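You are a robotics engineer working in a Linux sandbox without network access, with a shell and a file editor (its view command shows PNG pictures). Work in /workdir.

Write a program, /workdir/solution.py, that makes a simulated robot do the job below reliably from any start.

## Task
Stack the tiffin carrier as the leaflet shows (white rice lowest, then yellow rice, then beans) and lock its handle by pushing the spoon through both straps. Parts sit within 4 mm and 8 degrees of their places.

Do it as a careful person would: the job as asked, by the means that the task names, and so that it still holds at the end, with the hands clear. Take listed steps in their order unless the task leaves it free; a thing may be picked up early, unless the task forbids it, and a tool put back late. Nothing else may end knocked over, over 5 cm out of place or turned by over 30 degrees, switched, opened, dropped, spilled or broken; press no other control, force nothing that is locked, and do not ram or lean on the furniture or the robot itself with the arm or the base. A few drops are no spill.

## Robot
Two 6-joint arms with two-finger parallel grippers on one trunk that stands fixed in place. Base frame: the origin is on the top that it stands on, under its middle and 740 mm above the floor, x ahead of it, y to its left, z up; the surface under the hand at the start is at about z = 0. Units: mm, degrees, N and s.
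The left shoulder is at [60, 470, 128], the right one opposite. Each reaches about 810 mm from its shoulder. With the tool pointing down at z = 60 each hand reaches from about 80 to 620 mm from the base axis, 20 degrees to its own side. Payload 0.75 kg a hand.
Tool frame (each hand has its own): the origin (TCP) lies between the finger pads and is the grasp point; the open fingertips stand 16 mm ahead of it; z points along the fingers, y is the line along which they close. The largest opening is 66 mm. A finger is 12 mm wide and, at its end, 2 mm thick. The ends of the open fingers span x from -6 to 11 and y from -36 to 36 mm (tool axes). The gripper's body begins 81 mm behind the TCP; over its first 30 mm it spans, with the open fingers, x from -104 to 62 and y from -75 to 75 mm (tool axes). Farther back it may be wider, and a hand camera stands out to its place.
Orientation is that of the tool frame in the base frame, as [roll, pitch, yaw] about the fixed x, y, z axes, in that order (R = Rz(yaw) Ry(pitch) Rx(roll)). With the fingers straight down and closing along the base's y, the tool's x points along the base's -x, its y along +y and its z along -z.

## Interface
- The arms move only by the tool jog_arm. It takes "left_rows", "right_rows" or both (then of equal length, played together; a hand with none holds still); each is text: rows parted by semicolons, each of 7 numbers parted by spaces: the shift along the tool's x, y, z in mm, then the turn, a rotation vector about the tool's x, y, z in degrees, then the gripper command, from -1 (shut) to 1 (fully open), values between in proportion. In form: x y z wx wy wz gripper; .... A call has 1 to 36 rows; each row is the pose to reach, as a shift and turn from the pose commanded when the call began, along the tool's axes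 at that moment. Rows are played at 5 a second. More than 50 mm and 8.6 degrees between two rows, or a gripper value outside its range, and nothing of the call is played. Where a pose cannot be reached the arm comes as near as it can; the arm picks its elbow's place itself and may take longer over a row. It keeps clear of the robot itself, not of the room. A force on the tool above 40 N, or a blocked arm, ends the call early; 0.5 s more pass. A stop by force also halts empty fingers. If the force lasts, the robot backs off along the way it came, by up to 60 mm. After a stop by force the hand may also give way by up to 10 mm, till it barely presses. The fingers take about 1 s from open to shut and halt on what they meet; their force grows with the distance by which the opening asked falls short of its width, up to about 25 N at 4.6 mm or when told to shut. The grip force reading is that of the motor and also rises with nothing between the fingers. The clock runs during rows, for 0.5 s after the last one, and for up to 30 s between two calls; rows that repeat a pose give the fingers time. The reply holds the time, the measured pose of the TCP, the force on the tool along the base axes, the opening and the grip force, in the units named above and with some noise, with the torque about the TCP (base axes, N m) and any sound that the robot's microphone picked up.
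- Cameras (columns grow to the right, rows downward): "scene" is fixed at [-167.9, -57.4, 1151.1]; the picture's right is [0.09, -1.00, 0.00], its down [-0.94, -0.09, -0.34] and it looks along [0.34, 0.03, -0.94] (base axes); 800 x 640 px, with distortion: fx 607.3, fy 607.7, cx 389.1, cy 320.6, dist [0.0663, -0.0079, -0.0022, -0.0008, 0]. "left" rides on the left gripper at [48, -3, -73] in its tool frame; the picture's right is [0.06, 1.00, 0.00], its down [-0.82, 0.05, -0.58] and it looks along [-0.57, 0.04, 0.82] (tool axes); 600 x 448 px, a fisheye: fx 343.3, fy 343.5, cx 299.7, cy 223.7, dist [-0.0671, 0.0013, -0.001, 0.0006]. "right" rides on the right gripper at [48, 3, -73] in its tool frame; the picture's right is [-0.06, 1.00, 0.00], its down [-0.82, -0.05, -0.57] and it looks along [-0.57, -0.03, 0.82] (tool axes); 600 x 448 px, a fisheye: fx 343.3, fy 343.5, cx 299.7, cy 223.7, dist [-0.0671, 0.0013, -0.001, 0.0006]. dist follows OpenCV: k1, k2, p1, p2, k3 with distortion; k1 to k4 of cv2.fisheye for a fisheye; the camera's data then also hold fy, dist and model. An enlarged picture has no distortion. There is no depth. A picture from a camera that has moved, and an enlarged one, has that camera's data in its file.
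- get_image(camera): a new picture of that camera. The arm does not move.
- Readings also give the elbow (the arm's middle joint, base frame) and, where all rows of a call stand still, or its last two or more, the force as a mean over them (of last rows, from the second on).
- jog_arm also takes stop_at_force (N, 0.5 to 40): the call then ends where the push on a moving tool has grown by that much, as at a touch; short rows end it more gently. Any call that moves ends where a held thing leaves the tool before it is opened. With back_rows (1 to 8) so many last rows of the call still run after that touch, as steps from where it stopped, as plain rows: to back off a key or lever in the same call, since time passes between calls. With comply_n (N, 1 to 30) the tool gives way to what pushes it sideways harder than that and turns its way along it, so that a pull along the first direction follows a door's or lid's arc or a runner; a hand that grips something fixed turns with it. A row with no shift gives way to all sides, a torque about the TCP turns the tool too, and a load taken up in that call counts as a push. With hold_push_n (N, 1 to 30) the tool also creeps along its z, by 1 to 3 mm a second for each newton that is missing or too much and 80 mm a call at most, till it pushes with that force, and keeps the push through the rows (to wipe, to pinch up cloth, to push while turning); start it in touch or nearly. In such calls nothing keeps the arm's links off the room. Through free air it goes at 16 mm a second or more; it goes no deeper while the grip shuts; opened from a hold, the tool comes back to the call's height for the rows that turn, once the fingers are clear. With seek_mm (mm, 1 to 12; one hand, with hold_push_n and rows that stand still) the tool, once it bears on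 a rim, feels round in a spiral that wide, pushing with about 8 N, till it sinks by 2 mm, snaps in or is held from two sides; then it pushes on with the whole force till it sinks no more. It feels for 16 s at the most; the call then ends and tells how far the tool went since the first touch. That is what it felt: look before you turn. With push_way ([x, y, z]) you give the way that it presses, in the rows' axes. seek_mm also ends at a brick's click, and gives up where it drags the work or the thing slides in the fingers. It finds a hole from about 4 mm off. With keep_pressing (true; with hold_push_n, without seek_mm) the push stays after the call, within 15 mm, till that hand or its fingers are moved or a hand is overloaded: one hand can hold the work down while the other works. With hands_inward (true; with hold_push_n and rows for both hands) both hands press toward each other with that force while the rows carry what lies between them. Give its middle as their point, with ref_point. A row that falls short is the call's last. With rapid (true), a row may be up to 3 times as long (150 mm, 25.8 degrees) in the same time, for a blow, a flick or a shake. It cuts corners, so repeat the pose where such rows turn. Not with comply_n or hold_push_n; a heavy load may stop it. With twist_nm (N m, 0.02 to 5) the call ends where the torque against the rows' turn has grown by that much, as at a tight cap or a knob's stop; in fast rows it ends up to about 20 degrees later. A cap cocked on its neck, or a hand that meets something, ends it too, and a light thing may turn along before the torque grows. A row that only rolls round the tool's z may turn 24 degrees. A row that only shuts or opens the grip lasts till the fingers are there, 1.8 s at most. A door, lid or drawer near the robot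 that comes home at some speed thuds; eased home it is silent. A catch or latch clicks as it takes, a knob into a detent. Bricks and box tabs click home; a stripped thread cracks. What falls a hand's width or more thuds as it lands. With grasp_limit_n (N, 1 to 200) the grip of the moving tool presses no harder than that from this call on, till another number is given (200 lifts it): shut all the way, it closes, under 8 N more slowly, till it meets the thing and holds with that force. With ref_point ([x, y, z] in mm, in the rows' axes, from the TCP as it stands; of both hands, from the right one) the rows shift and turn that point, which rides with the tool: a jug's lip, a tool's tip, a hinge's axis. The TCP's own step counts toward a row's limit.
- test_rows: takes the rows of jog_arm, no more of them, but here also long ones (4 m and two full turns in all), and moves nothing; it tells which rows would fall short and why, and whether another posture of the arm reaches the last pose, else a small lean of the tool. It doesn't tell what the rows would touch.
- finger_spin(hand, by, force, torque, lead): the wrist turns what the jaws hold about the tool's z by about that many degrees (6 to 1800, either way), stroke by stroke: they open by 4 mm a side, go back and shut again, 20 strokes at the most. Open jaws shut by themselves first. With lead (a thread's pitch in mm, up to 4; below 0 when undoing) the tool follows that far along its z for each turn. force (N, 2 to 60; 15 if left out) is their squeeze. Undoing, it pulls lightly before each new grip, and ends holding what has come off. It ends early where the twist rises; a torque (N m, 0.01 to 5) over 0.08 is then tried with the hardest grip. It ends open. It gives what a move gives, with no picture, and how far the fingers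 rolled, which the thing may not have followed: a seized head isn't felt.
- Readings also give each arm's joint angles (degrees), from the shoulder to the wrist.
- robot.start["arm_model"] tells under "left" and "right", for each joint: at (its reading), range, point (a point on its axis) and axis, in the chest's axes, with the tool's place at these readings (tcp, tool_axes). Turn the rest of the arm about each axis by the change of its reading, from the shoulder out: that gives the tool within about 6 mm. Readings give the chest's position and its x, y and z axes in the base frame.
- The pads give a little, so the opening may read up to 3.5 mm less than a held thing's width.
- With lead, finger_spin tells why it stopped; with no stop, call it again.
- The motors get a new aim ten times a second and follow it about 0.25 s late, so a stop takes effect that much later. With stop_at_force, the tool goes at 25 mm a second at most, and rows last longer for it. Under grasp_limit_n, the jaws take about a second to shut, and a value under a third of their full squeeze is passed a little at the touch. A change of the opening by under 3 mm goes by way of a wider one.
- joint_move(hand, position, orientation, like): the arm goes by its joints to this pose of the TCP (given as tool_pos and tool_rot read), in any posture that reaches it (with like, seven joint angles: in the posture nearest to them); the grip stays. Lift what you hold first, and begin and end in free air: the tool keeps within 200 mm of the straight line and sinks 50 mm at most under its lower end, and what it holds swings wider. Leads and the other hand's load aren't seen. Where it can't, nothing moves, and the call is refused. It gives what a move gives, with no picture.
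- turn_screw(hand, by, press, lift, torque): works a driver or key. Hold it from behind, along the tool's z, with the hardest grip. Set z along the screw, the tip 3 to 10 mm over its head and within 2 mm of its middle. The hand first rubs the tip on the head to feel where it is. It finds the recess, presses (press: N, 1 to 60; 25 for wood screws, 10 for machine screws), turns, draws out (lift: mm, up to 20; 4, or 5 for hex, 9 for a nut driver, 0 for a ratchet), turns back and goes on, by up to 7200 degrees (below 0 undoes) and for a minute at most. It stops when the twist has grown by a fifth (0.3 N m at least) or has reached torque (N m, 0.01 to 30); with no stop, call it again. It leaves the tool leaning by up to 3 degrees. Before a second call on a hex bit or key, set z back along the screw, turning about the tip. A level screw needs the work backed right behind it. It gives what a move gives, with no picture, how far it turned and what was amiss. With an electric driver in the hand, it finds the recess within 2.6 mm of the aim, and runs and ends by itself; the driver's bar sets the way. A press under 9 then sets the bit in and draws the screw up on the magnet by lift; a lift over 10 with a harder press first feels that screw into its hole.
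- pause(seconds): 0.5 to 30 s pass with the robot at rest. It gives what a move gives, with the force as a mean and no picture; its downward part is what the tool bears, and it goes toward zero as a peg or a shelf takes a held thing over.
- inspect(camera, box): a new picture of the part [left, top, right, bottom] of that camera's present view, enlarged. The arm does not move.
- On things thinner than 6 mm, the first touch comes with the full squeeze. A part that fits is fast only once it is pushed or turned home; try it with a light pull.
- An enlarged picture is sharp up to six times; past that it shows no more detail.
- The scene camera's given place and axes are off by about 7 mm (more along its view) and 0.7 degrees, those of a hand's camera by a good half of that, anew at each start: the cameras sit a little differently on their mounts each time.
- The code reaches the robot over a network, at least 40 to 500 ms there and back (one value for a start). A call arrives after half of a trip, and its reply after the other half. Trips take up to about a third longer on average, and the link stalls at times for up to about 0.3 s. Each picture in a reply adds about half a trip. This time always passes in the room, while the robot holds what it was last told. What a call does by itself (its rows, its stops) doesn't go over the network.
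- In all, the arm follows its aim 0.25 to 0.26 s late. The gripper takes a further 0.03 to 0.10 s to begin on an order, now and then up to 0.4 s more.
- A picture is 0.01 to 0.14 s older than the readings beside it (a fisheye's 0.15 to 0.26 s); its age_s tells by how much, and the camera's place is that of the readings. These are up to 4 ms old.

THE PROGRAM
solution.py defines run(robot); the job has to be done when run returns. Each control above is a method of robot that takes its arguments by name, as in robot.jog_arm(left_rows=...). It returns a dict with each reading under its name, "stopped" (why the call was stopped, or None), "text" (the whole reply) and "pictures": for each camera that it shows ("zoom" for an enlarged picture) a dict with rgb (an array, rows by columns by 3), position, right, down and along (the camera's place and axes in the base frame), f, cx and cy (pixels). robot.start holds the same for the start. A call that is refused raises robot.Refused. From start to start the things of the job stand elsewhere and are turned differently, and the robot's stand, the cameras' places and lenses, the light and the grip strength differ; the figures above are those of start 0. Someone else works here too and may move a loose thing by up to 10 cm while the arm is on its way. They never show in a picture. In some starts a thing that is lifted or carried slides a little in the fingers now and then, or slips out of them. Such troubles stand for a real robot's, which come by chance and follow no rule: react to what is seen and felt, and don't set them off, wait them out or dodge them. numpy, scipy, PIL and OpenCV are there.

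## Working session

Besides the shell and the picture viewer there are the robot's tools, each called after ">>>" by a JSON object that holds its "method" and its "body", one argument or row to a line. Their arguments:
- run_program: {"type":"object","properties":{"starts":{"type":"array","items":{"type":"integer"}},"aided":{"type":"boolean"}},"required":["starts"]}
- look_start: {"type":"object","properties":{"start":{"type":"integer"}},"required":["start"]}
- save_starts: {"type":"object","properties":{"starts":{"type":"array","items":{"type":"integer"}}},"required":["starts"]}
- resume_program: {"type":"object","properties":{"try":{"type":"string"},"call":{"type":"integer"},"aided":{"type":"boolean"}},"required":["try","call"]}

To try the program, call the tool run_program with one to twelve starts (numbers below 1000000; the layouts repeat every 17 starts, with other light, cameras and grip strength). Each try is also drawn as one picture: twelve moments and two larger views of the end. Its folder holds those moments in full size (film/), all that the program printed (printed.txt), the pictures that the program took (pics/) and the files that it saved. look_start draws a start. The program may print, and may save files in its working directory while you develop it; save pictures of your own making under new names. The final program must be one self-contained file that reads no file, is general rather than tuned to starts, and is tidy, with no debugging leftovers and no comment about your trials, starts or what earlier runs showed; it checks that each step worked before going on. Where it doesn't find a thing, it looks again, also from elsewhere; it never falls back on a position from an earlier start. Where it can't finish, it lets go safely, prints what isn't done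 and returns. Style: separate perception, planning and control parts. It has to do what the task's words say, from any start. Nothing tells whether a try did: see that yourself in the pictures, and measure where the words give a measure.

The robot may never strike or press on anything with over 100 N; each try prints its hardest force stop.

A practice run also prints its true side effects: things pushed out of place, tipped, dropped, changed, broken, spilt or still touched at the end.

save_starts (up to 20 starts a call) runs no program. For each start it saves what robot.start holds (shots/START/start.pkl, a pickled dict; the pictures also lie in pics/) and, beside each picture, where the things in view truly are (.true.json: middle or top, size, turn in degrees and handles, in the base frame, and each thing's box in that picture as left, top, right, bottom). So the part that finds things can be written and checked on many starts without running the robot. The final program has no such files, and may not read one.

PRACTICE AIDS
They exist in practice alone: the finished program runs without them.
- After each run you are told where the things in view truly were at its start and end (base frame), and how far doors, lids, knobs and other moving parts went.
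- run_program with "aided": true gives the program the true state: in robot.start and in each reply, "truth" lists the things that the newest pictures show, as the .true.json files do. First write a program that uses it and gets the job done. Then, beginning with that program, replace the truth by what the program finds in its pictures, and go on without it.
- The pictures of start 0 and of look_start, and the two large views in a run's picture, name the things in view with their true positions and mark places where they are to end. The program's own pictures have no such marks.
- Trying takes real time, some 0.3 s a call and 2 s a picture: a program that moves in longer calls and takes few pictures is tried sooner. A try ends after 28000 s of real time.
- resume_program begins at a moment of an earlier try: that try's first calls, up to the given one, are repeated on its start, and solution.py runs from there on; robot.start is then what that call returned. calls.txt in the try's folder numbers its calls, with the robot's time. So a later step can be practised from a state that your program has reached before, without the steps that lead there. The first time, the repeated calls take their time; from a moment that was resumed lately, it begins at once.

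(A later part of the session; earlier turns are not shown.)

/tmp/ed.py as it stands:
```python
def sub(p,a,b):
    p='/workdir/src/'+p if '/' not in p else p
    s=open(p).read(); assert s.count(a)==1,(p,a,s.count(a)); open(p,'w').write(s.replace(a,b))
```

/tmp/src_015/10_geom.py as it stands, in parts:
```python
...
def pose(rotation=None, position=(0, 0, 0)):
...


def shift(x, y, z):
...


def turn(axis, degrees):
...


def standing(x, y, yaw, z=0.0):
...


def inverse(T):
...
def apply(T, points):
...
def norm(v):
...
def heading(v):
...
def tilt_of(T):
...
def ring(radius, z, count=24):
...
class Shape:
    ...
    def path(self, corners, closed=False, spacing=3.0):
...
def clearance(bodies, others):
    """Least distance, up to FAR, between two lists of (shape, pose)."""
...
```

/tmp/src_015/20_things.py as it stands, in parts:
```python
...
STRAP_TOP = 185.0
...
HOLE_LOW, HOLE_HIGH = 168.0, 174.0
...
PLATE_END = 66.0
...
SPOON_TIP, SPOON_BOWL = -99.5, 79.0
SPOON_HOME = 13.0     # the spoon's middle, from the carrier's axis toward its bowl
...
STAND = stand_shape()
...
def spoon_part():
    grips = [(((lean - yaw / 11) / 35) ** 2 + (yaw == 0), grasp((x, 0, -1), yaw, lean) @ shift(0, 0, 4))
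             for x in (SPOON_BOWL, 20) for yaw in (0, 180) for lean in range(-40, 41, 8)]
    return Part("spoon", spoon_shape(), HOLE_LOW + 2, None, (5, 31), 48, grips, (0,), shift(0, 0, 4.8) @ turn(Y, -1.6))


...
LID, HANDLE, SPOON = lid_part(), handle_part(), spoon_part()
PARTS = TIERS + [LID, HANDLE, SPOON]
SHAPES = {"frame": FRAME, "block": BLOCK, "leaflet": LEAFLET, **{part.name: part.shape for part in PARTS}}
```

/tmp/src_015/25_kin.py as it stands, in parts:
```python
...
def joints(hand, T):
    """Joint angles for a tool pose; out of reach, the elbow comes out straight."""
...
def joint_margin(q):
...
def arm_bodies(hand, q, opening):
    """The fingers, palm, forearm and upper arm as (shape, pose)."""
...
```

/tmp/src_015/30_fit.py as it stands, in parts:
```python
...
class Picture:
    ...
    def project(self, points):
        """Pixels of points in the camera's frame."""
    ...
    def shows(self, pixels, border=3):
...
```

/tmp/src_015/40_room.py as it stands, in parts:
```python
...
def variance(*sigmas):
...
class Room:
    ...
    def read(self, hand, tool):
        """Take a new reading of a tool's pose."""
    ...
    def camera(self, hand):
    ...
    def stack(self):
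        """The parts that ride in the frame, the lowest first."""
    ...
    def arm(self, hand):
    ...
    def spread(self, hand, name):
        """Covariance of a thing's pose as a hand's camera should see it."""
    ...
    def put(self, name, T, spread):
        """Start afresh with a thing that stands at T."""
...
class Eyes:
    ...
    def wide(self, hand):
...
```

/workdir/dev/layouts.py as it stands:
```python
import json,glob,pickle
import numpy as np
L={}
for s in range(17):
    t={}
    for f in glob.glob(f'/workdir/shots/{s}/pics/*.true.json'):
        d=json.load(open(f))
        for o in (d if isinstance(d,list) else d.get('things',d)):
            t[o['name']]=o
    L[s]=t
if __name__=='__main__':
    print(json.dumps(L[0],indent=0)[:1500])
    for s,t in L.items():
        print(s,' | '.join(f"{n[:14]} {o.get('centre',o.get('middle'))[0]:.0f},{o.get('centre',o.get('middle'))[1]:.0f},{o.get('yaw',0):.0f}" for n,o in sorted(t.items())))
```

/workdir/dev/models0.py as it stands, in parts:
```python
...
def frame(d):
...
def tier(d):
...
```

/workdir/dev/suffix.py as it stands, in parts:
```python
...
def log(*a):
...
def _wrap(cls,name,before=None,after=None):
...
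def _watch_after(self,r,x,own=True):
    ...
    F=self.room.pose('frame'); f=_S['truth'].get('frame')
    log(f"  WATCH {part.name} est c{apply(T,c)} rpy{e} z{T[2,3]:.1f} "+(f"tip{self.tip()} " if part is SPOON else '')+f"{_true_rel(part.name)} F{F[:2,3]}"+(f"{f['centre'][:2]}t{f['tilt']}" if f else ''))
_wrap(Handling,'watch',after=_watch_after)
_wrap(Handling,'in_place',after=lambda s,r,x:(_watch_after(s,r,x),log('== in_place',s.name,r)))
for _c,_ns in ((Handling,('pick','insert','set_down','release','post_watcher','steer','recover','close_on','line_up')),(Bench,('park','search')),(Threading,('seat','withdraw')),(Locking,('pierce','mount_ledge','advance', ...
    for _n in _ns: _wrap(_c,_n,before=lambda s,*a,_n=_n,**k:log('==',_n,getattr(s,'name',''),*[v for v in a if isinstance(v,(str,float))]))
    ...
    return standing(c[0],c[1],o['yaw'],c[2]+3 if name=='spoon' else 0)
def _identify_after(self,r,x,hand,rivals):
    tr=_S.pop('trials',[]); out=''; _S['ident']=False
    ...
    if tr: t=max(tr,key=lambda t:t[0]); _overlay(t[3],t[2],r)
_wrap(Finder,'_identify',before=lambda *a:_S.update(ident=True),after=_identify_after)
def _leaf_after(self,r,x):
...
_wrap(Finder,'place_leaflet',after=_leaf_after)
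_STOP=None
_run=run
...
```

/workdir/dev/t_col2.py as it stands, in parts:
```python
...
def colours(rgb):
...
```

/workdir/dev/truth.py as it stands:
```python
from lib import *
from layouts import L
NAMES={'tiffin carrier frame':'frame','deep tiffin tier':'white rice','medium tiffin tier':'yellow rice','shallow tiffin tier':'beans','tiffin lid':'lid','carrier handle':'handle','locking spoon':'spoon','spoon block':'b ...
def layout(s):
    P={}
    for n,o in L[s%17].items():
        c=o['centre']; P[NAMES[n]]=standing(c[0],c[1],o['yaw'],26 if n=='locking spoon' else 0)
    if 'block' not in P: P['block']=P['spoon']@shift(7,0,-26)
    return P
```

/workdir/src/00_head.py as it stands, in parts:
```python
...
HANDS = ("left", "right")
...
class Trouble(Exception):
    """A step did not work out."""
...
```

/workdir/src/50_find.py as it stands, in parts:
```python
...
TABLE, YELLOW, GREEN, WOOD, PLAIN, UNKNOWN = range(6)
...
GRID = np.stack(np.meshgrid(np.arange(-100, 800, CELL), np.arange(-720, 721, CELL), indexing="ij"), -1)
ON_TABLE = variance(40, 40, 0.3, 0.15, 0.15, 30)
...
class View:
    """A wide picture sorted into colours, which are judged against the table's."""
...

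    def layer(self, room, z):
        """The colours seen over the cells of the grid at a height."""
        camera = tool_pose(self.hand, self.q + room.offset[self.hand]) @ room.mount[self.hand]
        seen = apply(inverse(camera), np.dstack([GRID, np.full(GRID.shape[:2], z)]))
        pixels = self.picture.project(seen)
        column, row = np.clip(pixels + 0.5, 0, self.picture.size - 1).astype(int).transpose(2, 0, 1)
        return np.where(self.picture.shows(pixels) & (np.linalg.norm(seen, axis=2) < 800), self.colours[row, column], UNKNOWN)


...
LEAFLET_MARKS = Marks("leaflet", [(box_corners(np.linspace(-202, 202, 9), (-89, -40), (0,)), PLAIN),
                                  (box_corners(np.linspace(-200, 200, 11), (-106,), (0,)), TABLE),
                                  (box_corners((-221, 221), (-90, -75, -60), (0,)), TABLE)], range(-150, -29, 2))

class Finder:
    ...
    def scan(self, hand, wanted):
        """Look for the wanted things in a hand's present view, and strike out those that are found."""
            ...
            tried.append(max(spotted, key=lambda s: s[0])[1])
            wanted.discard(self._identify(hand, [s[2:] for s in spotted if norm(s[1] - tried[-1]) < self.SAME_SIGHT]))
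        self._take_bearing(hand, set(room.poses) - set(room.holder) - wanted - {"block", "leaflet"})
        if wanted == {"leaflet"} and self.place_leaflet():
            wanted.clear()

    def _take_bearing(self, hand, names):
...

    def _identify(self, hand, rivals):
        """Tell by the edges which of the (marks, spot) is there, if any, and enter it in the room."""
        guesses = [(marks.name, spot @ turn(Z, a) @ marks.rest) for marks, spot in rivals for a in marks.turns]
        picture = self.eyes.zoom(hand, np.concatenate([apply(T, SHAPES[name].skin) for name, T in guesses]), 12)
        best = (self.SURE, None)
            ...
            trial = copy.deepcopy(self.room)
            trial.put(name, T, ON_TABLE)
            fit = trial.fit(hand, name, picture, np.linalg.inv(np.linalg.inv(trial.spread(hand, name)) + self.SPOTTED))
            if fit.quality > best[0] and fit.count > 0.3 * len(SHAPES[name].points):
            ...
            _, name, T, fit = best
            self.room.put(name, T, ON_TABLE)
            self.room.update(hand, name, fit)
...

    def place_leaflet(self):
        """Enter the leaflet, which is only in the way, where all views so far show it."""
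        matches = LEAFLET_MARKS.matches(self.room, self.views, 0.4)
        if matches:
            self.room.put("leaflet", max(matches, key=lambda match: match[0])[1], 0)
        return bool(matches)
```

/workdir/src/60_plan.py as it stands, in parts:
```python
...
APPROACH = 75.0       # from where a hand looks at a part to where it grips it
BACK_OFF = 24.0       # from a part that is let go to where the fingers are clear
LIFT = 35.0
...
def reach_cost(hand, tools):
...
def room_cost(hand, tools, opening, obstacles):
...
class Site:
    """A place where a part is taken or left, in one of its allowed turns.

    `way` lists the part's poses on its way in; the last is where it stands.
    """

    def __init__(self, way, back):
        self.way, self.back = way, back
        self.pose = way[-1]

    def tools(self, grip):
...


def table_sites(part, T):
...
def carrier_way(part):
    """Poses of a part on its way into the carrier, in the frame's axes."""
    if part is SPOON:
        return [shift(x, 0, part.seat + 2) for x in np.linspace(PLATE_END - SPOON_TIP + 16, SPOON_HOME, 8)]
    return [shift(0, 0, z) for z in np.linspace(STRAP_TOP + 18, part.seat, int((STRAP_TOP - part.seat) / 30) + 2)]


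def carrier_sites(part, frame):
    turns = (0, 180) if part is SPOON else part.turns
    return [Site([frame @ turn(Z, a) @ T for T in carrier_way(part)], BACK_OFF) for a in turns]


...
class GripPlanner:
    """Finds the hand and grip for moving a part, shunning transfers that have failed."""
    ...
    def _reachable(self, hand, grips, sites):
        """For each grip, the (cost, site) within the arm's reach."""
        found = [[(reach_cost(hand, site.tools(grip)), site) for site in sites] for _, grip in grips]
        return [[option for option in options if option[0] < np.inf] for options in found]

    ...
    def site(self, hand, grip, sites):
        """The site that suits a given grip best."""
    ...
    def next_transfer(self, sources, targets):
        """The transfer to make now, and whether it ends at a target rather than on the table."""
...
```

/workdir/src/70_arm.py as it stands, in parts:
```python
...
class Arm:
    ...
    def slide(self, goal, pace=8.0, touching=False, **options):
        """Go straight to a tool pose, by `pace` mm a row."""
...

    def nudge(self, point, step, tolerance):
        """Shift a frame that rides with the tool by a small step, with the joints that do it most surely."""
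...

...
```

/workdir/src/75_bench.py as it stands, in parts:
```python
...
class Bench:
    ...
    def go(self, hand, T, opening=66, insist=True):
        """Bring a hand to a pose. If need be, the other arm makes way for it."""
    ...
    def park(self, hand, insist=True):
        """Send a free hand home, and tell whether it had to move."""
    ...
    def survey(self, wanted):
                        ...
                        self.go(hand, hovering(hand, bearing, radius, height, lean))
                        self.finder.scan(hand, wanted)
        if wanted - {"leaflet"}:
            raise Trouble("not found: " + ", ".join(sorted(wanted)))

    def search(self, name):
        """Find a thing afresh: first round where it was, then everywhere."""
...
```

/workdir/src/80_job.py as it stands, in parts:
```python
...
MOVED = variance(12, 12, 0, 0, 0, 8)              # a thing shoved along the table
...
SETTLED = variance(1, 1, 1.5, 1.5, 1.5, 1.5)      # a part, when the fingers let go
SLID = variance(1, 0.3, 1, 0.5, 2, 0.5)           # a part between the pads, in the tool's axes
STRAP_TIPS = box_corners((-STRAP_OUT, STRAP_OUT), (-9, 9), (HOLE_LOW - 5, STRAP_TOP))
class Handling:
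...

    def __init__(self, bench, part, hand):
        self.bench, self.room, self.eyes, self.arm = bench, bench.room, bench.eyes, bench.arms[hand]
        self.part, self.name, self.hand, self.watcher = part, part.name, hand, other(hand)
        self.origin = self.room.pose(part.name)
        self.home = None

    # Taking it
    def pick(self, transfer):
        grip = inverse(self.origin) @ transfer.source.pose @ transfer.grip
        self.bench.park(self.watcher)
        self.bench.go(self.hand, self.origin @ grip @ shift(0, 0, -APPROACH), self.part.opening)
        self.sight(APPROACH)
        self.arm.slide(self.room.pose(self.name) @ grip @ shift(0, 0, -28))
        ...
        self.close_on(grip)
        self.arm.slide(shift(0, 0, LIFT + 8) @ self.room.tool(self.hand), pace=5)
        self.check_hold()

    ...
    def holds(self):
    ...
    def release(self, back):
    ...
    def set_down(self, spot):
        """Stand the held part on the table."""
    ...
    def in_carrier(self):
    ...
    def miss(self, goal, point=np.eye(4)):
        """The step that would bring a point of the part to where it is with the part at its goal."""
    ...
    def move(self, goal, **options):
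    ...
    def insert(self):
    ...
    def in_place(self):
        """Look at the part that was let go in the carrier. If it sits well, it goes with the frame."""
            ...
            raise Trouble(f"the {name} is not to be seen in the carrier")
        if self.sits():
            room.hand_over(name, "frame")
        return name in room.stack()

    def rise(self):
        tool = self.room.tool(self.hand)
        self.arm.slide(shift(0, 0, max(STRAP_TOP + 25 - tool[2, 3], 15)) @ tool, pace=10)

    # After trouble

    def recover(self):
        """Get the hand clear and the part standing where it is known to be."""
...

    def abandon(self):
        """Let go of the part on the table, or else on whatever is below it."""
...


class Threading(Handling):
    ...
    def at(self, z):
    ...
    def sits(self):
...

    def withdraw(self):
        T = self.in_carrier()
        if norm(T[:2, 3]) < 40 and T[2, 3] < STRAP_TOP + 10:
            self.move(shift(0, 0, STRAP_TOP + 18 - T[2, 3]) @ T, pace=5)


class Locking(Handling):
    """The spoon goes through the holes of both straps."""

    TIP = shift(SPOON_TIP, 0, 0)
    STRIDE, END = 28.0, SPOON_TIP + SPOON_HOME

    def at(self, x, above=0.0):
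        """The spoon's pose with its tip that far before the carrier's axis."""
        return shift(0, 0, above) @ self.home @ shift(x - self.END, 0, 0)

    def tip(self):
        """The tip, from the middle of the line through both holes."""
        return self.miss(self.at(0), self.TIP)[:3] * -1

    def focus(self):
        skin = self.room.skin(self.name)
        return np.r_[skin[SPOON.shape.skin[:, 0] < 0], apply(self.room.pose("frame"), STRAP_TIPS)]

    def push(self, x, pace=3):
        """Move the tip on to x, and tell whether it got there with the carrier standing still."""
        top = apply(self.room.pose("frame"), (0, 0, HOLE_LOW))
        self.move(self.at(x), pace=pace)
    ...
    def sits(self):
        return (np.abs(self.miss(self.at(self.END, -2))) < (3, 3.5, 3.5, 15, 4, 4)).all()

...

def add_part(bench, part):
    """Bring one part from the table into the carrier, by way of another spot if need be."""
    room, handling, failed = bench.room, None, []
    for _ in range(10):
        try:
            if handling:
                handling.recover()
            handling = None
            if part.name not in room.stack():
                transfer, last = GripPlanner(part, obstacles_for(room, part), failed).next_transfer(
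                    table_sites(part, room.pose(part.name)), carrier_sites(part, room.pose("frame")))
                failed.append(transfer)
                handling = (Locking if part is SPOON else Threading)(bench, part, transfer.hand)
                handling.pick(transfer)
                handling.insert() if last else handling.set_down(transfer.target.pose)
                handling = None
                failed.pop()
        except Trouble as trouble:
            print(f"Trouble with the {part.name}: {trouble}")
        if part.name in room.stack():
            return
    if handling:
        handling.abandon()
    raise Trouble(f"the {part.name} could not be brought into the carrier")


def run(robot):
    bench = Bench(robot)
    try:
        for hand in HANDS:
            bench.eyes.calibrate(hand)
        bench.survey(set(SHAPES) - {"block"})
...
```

View /workdir/runs/016_start9/film.png

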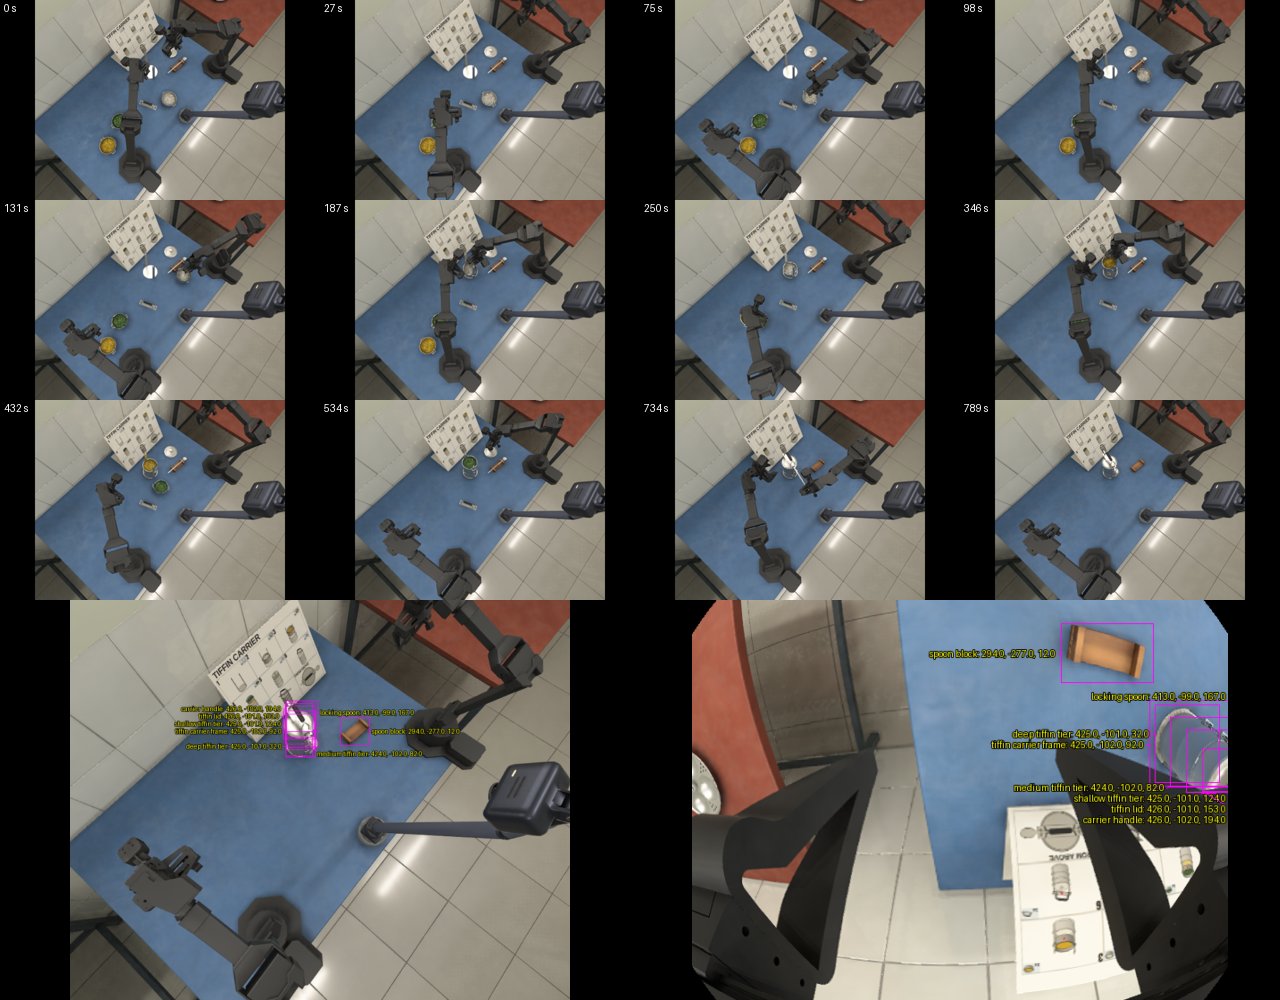

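```bash
cd /workdir && python3 - <<'E'
import sys; sys.path.insert(0,'/tmp')
from ed import sub
P='60_plan.py'
sub(P,'''    `way` lists the part's poses on its way in; the last is where it stands.
    """

    def __init__(self, way, back):
        self.way, self.back = way, back
''','''    `way` lists the part's poses on its way in; the last is where it stands.
    Only a grip beyond x = `outer` on the part stays clear of the carrier.
    """

    def __init__(self, way, back, outer=-np.inf):
        self.way, self.back, self.outer = way, back, outer
''')
sub(P,'''    turns = (0, 180) if part is SPOON else part.turns
    return [Site([frame @ turn(Z, a) @ T for T in carrier_way(part)], BACK_OFF) for a in turns]
''','''    turns, outer = ((0, 180), PLATE_END - SPOON_HOME) if part is SPOON else (part.turns, -np.inf)
    return [Site([frame @ turn(Z, a) @ T for T in carrier_way(part)], BACK_OFF, outer) for a in turns]
''')
sub(P,"SPOON_HOME, 8)]","SPOON_HOME, 4)]")
sub(P,"site) for site in sites] for _, grip in grips]","site) for site in sites if grip[0, 3] > site.outer]\n                 for _, grip in grips]")

P='50_find.py'
sub(P,'''        if wanted == {"leaflet"} and self.place_leaflet():
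            wanted.clear()
''','')
sub(P,"range(-150, -29, 2))","range(-120, -59, 2))")
sub(P,'''        """Enter the leaflet, which is only in the way, where all views so far show it."""
        matches = LEAFLET_MARKS.matches(self.room, self.views, 0.4)
        if matches:
            self.room.put("leaflet", max(matches, key=lambda match: match[0])[1], 0)
        return bool(matches)
''','''        """Enter the leaflet, which is only in the way, where all views so far show it. Tell whether that is sure."""
        score, T = max(LEAFLET_MARKS.matches(self.room, self.views, 0.4), key=lambda match: match[0], default=(0, None))
        if score:
            self.room.put("leaflet", T, 0)
        return score > self.LIKELY
''')
sub(P,'''            wanted.discard(self._identify(hand, [s[2:] for s in spotted if norm(s[1] - tried[-1]) < self.SAME_SIGHT]))
''','''            guesses = [(marks.name, spot @ turn(Z, a) @ marks.rest) for _, sight, marks, spot in spotted
                       for a in marks.turns if norm(sight - tried[-1]) < self.SAME_SIGHT]
            wanted.discard(self.identify(hand, guesses, ON_TABLE, self.SPOTTED))
''')
sub(P,'''    def _identify(self, hand, rivals):
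        """Tell by the edges which of the (marks, spot) is there, if any, and enter it in the room."""
        guesses = [(marks.name, spot @ turn(Z, a) @ marks.rest) for marks, spot in rivals for a in marks.turns]
''','''    def identify(self, hand, guesses, spread, sighted=0):
        """Tell by the edges which of the (name, pose) is there, if any, and enter it in the room.

        `sighted` is what is known beyond the spread about its pose in this very view, as an inverse covariance.
        """
''')
sub(P,"trial.put(name, T, ON_TABLE)","trial.put(name, T, spread)")
sub(P,"trial.spread(hand, name)) + self.SPOTTED))","trial.spread(hand, name)) + sighted))")
sub(P,"self.room.put(name, T, ON_TABLE)","self.room.put(name, T, spread)")

P='75_bench.py'
sub(P,'''                        self.finder.scan(hand, wanted)
        if wanted - {"leaflet"}:''','''                        self.finder.scan(hand, wanted)
            if "leaflet" in wanted and self.finder.place_leaflet():
                wanted.remove("leaflet")
        if wanted - {"leaflet"}:''')

P='70_arm.py'
sub(P,'''    def nudge(self''','''    def lift(self, height, pace):
        """Go straight up by so much, or as far as the arm gets."""
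        tool = self.room.tool(self.hand)
        least = min(joint_margin(self.room.joints(self.hand)), 0) - 4
        for up in np.arange(height, 0, -5):
            if joint_margin(joints(self.hand, shift(0, 0, up) @ tool)) > least:
                return self.slide(shift(0, 0, up) @ tool, pace)

    def nudge(self''')
P='80_job.py'
sub(P,'''        tool = self.room.tool(self.hand)
        self.arm.slide(shift(0, 0, max(STRAP_TOP + 25 - tool[2, 3], 15)) @ tool, pace=10)
''','''        self.arm.lift(max(STRAP_TOP + 25 - self.room.tool(self.hand)[2, 3], 15), pace=10)
''')
sub(P,"        self.arm.slide(shift(0, 0, LIFT + 8) @ self.room.tool(self.hand), pace=5)\n","        self.arm.lift(LIFT + 8, pace=5)\n")
E
sed -i "s/def _identify_after(self,r,x,hand,rivals):/def _identify_after(self,r,x,hand,rivals,*a):/; s/_wrap(Finder,'_identify'/_wrap(Finder,'identify'/" dev/suffix.py; grep -n "does not reach" -B8 src/70_arm.py | head -20; awk '/== withdraw spoon/{c++} c>=1' runs/016_start14/log.txt | cut -c1-200 | head -24
```

```text
65-
66-    def slide(self, goal, pace=8.0, touching=False, **options):
67-        """Go straight to a tool pose, by `pace` mm a row."""
68-        start = self.room.tool(self.hand)
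69-        step = to_step(inverse(start) @ goal)
70-        count = min(int(max(norm(step[:3]), 4 * norm(step[3:])) / pace) + 1, 34)
71-        path = [joints(self.hand, start @ from_step(step * t)) for t in np.arange(1, count + 1) / count]
72-        if min(map(joint_margin, path)) < -9:
73:            raise Trouble(f"the {self.hand} arm does not reach")
[380   808] == withdraw spoon
[381   816]  move l 30 want[ 14.65  18.8  -31.24  -2.52   7.57  17.78] miss[-0.93  0.16  1.46 -0.52 -0.56 -0.01] xyz[ -9.   -6.  -10.1] sag[-0.75 -0.13 -0.59 -0.34  0.17  0.05] F[-8.  8. -4.] w6.8
[381   816] == set_down spoon
[381   816] == TROUBLE the left arm finds no free way
[381   816] == park  right
[382   837]  move r 26 want[-45.52 -20.81  -9.18 -53.36  54.8   75.96] miss[-0.74 -1.26 -0.47  0.83  1.2  -1.17] xyz[-7.2 -0.1  7.4] sag[-0.06 -0.25 -1.17  0.97  0.37 -0.98] F[ 0.  0. -3.] w65.6
[383   844]  move l 14 want[  0.   -12.16 -14.6    1.22  25.77   7.38] miss[-0.19  0.34 -0.79  0.17  0.92  0.04] xyz[-1.9  0.2  0.6] sag[-0.05 -0.53 -1.82  0.13  0.95 -0.01] F[-0.  0. -4.] w6.8
[384   848]  move l 15 want[-14.81  15.37   0.41  -1.29 -15.67  -4.39] miss[ 0.07  0.17  0.12 -0.36  0.26 -0.1 ] xyz[-0.8  0.5 -2.8] sag[ 0.09 -0.92 -1.01 -0.06  0.08 -0.07] F[-4. 11. -4.] w6.8
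[385   852]  move l 14 want[-11.43   5.96  21.33   1.05 -29.45  -5.3 ] miss[-0.09 -0.11  0.01  0.38 -0.32 -0.06] xyz[ 0.4 -1.3  1.7] sag[-0.01 -1.11 -1.12  0.29 -0.15  0.02] F[-1.  4.  0.] w0.1
[385   852] == TROUBLE the spoon is not held as it should be
[385   852] == recover spoon
[385   852] == release spoon 24.0
[386   854]  jaws left 48 -> 47.4
[387   856]  move l  5 want[-0.66 -2.34 -0.02 -0.12  2.45  0.04] miss[ 0.3   0.56  0.35  0.03  0.16 -0.07] xyz[ 2.6  3.4 -7.9] sag[ 0.16 -1.08 -0.42  0.1   0.08  0.1 ] F[-0. -0. -4.] w47.4
[387   856] == TROUBLE the left arm does not reach
[387   856] == recover spoon
[387   856] == TROUBLE the left arm does not reach
[387   856] == recover spoon
[387   856] == TROUBLE the left arm does not reach
[387   856] == recover spoon
[387   856] == TROUBLE the left arm does not reach
[387   856] == recover spoon
[387   856] == TROUBLE the left arm does not reach
[387   856] == recover spoon
```

```bash
cd /workdir && python3 - <<'E'
import sys; sys.path.insert(0,'/tmp')
from ed import sub
P='80_job.py'
sub(P,'''    def __init__(self, bench, part, hand):
''','''    def __init__(self, bench, part, hand, spot):
''')
sub(P,'''        self.origin = self.room.pose(part.name)
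        self.home = None
''','''        self.spot = spot      # where the part can be put back
        self.home = None      # where it is to go, in the frame's axes
''')
sub(P,'''        grip = inverse(self.origin) @ transfer.source.pose @ transfer.grip
        self.bench.park(self.watcher)
        self.bench.go(self.hand, self.origin @ grip @ shift(0, 0, -APPROACH), self.part.opening)
''','''        tool = transfer.source.pose @ transfer.grip
        grip = inverse(self.room.pose(self.name)) @ tool
        self.bench.park(self.watcher)
        self.bench.go(self.hand, tool @ shift(0, 0, -APPROACH), self.part.opening)
''')
sub(P,'''        self.arm.lift(LIFT + 8, pace=5)
''','''        if not self.withdraw():
            self.arm.lift(LIFT + 8, pace=5)
''')
sub(P,'''        if self.sits():
            room.hand_over''','''        if self.part is LID and self.bench.finder.beans_show(self.watcher):
            raise Trouble("the lid does not cover the beans")
        if self.sits():
            room.hand_over''')
s=open('/workdir/src/80_job.py').read()
i=s.index('    def recover(self):'); j=s.index('    def abandon(self):')
s=s[:i]+'''    def withdraw(self):
        """Draw the held part out of the carrier, a stride at a time. Tell whether it was in there."""
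        T, way = self.in_carrier(), self.way_out()
        count = int(np.ceil(norm(way) / 35))
        for stride in range(1, count + 1):
            self.move(shift(*way * stride / count) @ T, pace=5)
        return count > 0

    def recover(self):
        """Get the hand clear and the part standing where it is known to be."""
        room, name = self.room, self.name
        if self.holds():
            self.withdraw()
            return self.set_down(self.spot)
        if self.arm.load:
            self.release(BACK_OFF)
        self.rise()
        T = room.pose(name)
        if norm(self.in_carrier()[:2, 3]) < 190 and T[2, 3] > 1:
            guesses = [(name, room.pose("frame") @ guess) for guess in self.lodgings()]
            if any(self.bench.finder.identify(hand, guesses, LODGED) for hand in (self.watcher, self.hand)):
                with contextlib.suppress(Trouble):
                    return self.in_place()
        room.put(name, standing(*T[:2, 3], heading(T[:3, 0])), MOVED)
        self.bench.search(name)

'''+s[j:]
open('/workdir/src/80_job.py','w').write(s)
sub(P,'''SLID = variance''','''LODGED = variance(5, 5, 5, 6, 6, 6)               # a part that has fallen into the carrier
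SLID = variance''')
sub(P,'''    def withdraw(self):
        T = self.in_carrier()
        if norm(T[:2, 3]) < 40 and T[2, 3] < STRAP_TOP + 10:
            self.move(shift(0, 0, STRAP_TOP + 18 - T[2, 3]) @ T, pace=5)
''','''    def way_out(self):
        place = self.in_carrier()[:3, 3]
        return (STRAP_TOP + 18 - place[2]) * Z * (norm(place[:2]) < 40 and place[2] < STRAP_TOP + 10)

    def lodgings(self):
        """Where the part may have come to rest in the carrier."""
        return [shift(0, 0, z) for z in np.arange(self.part.seat, STRAP_TOP + 5, 10)]
''')
sub(P,'''    def withdraw(self):
        if self.home is not None and self.tip()[0] < PLATE_END + 10 and norm(self.tip()[1:]) < 15:
            self.move(self.in_carrier() @ shift(PLATE_END + 16 - self.tip()[0], 0, 0), pace=5)
''','''    def way_out(self):
        T = self.in_carrier()
        middle = apply(inverse(T), (0, 0, HOLE_LOW + 4))
        depth = middle[0] + PLATE_END - SPOON_TIP
        return T[:3, 0] * (depth + 16) * (depth > -10 and abs(middle[1]) < 20 and T[2, 3] > HOLE_LOW - 40)

    def lodgings(self):
        """The spoon may lie where it was, or hang from the end of the plate."""
        T = self.in_carrier()
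        edge = turn(Z, heading(T[:3, 0])) @ shift(PLATE_END, 0, HOLE_LOW)
        return [edge @ turn(Y, angle) @ inverse(edge) @ T for angle in (0, 8, 16, 24)]
''')
sub(P,"(np.abs(self.miss(self.at(self.END, -2))) < (3, 3.5, 3.5, 15, 4, 4)).all()",
"any((np.abs(self.miss(turn(Z, a) @ shift(SPOON_HOME, 0, SPOON.seat))) < (3, 3.5, 3.5, 15, 4, 4)).all()\n                   for a in (0, 180))")
s=open('/workdir/src/80_job.py').read()
i=s.index('def add_part'); j=s.index('def run(robot)')
s=s[:i]+'''def add_part(bench, part):
    """Bring one part from the table into the carrier, by way of another spot if need be."""
    room, handling, failed = bench.room, None, []
    spot = room.pose(part.name)
    for _ in range(12):
        try:
            if handling:
                handling.recover()
            handling = None
            if part.name not in room.stack():
                T = room.pose(part.name)
                if T[2, 3] < 30 and tilt_of(T) < 4:
                    spot = T
                transfer, last = GripPlanner(part, obstacles_for(room, part), failed).next_transfer(
                    table_sites(part, T), carrier_sites(part, room.pose("frame")))
                failed.append(transfer)
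                handling = (Locking if part is SPOON else Threading)(bench, part, transfer.hand, spot)
                handling.pick(transfer)
                handling.insert() if last else handling.set_down(transfer.target.pose)
                handling = None
                failed.pop()
        except Trouble as trouble:
            print(f"Trouble with the {part.name}: {trouble}")
        if part.name in room.stack():
            return
    if handling:
        handling.abandon()
    raise Trouble(f"the {part.name} could not be brought into the carrier")


'''+s[j:]
open('/workdir/src/80_job.py','w').write(s)
P='50_find.py'
sub(P,'''    def place_leaflet(self):''','''    def beans_show(self, hand):
        """Whether a hand's camera sees green in the beans' tier."""
        room = self.room
        view = View(hand, self.eyes.wide(hand), room.q[hand])
        points = apply(room.pose("beans"), np.r_[ring(30, 40), ring(15, 40)])
        return (view.at(apply(inverse(room.camera(hand)), points)) == GREEN).mean() > 0.25

    def place_leaflet(self):''')
sub(P,'''        seen = apply(inverse(camera), np.dstack([GRID, np.full(GRID.shape[:2], z)]))
        pixels = self.picture.project(seen)
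        column, row = np.clip(pixels + 0.5, 0, self.picture.size - 1).astype(int).transpose(2, 0, 1)
        return np.where(self.picture.shows(pixels) & (np.linalg.norm(seen, axis=2) < 800), self.colours[row, column], UNKNOWN)
''','''        return self.at(apply(inverse(camera), np.dstack([GRID, np.full(GRID.shape[:2], z)])))
''')
sub(P,'''    def layer(self, room, z):''','''    def at(self, points):
        """The colours seen at points in the camera's frame."""
        pixels = self.picture.project(points)
        column, row = np.moveaxis(np.clip(pixels + 0.5, 0, self.picture.size - 1).astype(int), -1, 0)
        in_view = self.picture.shows(pixels) & (np.linalg.norm(points, axis=-1) < 800)
        return np.where(in_view, self.colours[row, column], UNKNOWN)

    def layer(self, room, z):''')
E
sed -i "s/(Threading,('seat','withdraw'))/(Threading,('seat',))/; s/'advance','seat','withdraw'/'advance','seat'/; s/'recover','close_on'/'recover','withdraw','close_on'/" dev/suffix.py
python3 - <<'E'
s=open('/workdir/dev/suffix.py').read()
s=s.replace("(f\"tip{self.tip()} \" if part is SPOON else '')","(f\"tip{self.tip()} \" if part is SPOON and self.home is not None else '')")
s=s.replace("_STOP=None","_wrap(Finder,'beans_show',after=lambda s,r,x,h:log('== beans_show',r))\n_STOP=None")
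open('/workdir/dev/suffix.py','w').write(s)
E
./build.sh; cd dev; python3 t_plan.py 14 | sed 's/tilt/t/g' | cut -c1-420
```

```text
2167 solution.py
14 20s whi:l c0.6 t0 m22/21 r2(1s) | yel:l c0.2 t0 m26/22 r2(0s) | bea:l c0.0 t0 m31/24 r2(1s) | lid:r c4.8 t24 m28/20 r2(1s) | han:l c0.1 t0 m31/17 r2(3s) | spo:- RELAY r c11.2 t0 m17/47[ 170. -100.] then l c11.8 t24 m12/9 r3(1s)
```

```bash
cd /workdir/dev && cat > t_why.py <<'E'
from truth import *
s=int(sys.argv[1]); P=layout(s); part=SPOON
for p in PARTS[:-1]: P[p.name]=P['frame']@shift(0,0,p.seat)
obd={n:(SHAPES[n],T) for n,T in P.items() if n not in ('spoon','block')}; obd['stand']=(STAND,np.eye(4))
for hand in HANDS:
  for site in carrier_sites(part,P['frame']):
    for c,g in part.grips:
        if g[0,3]<60: continue
        tools=site.tools(g); rc=reach_cost(hand,tools)
        if rc==np.inf: continue
        worst=min((clearance([b],[o]),n,i,k) for k,T in enumerate(tools) for i,b in enumerate(arm_bodies(hand,joints(hand,T),48)) for n,o in obd.items())
        print(hand,site.pose[:2,3],f'yaw{heading(g[:3,0]):.0f} tilt{180-tilt_of(g):.0f} z{g[0,2]:.2f} c{c:.1f} reach{rc:.1f} room{room_cost(hand,tools,48,list(obd.values())):.1f}',f'{worst[0]:.0f}',worst[1:])
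E
python3 t_why.py 14
```

```text
left [282.99  76.45] yaw180 tilt24 z0.41 c1.5 reach1.2 roominf 0 ('handle', 1, 0)
left [282.99  76.45] yaw180 tilt32 z0.53 c1.8 reach0.0 roominf -10 ('handle', 1, 0)
left [282.99  76.45] yaw180 tilt40 z0.64 c2.3 reach0.0 roominf -15 ('handle', 1, 0)
left [282.99  76.45] yaw-0 tilt40 z0.64 c2.6 reach0.0 roominf -20 ('handle', 1, 1)
left [282.99  76.45] yaw-0 tilt32 z0.53 c1.9 reach0.0 roominf -10 ('handle', 1, 1)
left [282.99  76.45] yaw-0 tilt24 z0.41 c1.3 reach0.7 room9.3 2 ('handle', 1, 1)
left [257.01  75.55] yaw180 tilt40 z-0.64 c2.3 reach0.0 roominf -45 ('stand', 1, 3)
left [257.01  75.55] yaw180 tilt32 z-0.53 c1.8 reach0.0 roominf -45 ('stand', 1, 3)
left [257.01  75.55] yaw180 tilt24 z-0.41 c1.5 reach0.0 roominf -45 ('stand', 1, 3)
left [257.01  75.55] yaw180 tilt16 z-0.28 c1.2 reach0.0 roominf -44 ('stand', 1, 3)
left [257.01  75.55] yaw180 tilt8 z-0.14 c1.1 reach0.0 roominf -44 ('stand', 1, 3)
left [257.01  75.55] yaw180 tilt0 z0.00 c1.0 reach0.0 roominf -43 ('stand', 1, 3)
left [257.01  75.55] yaw180 tilt8 z0.14 c1.1 reach0.0 roominf -34 ('stand', 1, 3)
left [257.01  75.55] yaw180 tilt16 z0.28 c1.2 reach0.0 roominf -29 ('stand', 0, 3)
left [257.01  75.55] yaw180 tilt24 z0.41 c1.5 reach0.0 roominf -28 ('stand', 0, 3)
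left [257.01  75.55] yaw180 tilt32 z0.53 c1.8 reach0.1 roominf -21 ('stand', 0, 3)
left [257.01  75.55] yaw180 tilt40 z0.64 c2.3 reach0.3 roominf -16 ('stand', 0, 3)
left [257.01  75.55] yaw-0 tilt40 z0.64 c2.6 reach0.3 roominf -20 ('handle', 1, 1)
left [257.01  75.55] yaw-0 tilt32 z0.53 c1.9 reach0.1 roominf -19 ('stand', 0, 3)
left [257.01  75.55] yaw-0 tilt24 z0.41 c1.3 reach0.0 roominf -27 ('stand', 0, 3)
left [257.01  75.55] yaw-0 tilt16 z0.28 c0.9 reach0.0 roominf -29 ('stand', 0, 3)
left [257.01  75.55] yaw-0 tilt8 z0.14 c0.5 reach0.0 roominf -31 ('stand', 1, 3)
left [257.01  75.55] yaw-0 tilt0 z0.00 c0.2 reach0.0 roominf -43 ('stand', 1, 3)
left [257.01  75.55] yaw-0 tilt8 z-0.14 c0.1 reach0.0 roominf -44 ('stand', 1, 3)
left [257.01  75.55] yaw-0 tilt16 z-0.28 c0.0 reach0.0 roominf -45 ('stand', 1, 3)
left [257.01  75.55] yaw-0 tilt24 z-0.41 c0.0 reach0.0 roominf -45 ('stand', 1, 3)
left [257.01  75.55] yaw-0 tilt32 z-0.53 c0.2 reach0.0 roominf -45 ('stand', 1, 3)
left [257.01  75.55] yaw-0 tilt40 z-0.64 c0.5 reach0.0 roominf -45 ('stand', 1, 3)
right [257.01  75.55] yaw180 tilt40 z-0.64 c2.3 reach1.8 roominf -45 ('stand', 1, 3)
right [257.01  75.55] yaw180 tilt32 z-0.53 c1.8 reach1.8 roominf -45 ('stand', 1, 3)
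right [257.01  75.55] yaw180 tilt24 z-0.41 c1.5 reach1.7 roominf -45 ('stand', 1, 3)
right [257.01  75.55] yaw-0 tilt24 z-0.41 c0.0 reach1.7 roominf -45 ('stand', 1, 3)
right [257.01  75.55] yaw-0 tilt32 z-0.53 c0.2 reach1.8 roominf -45 ('stand', 1, 3)
right [257.01  75.55] yaw-0 tilt40 z-0.64 c0.5 reach1.8 roominf -45 ('stand', 1, 3)
```

```bash
cd /workdir && python3 - <<'E'
import sys; sys.path.insert(0,'/tmp')
from ed import sub
sub('20_things.py',"for x in (SPOON_BOWL, 20) for yaw in (0, 180) for lean in range(-40, 41, 8)]","for x in (SPOON_BOWL, 20) for yaw in (0, 180) for lean in range(-40, 41, 4)]")
sub('60_plan.py',"np.linspace(PLATE_END - SPOON_TIP + 16, SPOON_HOME, 4)","np.linspace(PLATE_END - SPOON_TIP + 13, SPOON_HOME, 6)")
E
cd dev; python3 t_why.py 14 | grep -v roominf; python3 t_plan.py 14 1 2| sed 's/tilt/t/g' | sed 's/|.*| spo/| spo/'; cd ..; ./build.sh
```

```text
left [282.99  76.45] yaw-0 tilt24 z0.41 c1.3 reach0.6 room9.3 2 ('handle', 1, 2)
left [282.99  76.45] yaw-0 tilt20 z0.34 c1.1 reach4.4 room2.1 11 ('handle', 1, 2)
14 20s whi:l c0.6 t0 m22/21 r2(1s) | spo:- RELAY r c7.6 t0 m17/47[ 170. -100.] then l c8.2 t20 m10/-2 r3(1s)
1 41s whi:l c1.4 t0 m24/6 r2(1s) | spo:- RELAY r c0.3 t4 m21/36[320. -50.] then l c0.3 t16 m22/41 r2(1s)
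2 24s whi:l c1.1 t0 m14/16 r2(1s) | spo:- RELAY r c0.4 t0 m20/33[320. -50.] then l c0.3 t20 m27/46 r5(4s)
2167 solution.py
```

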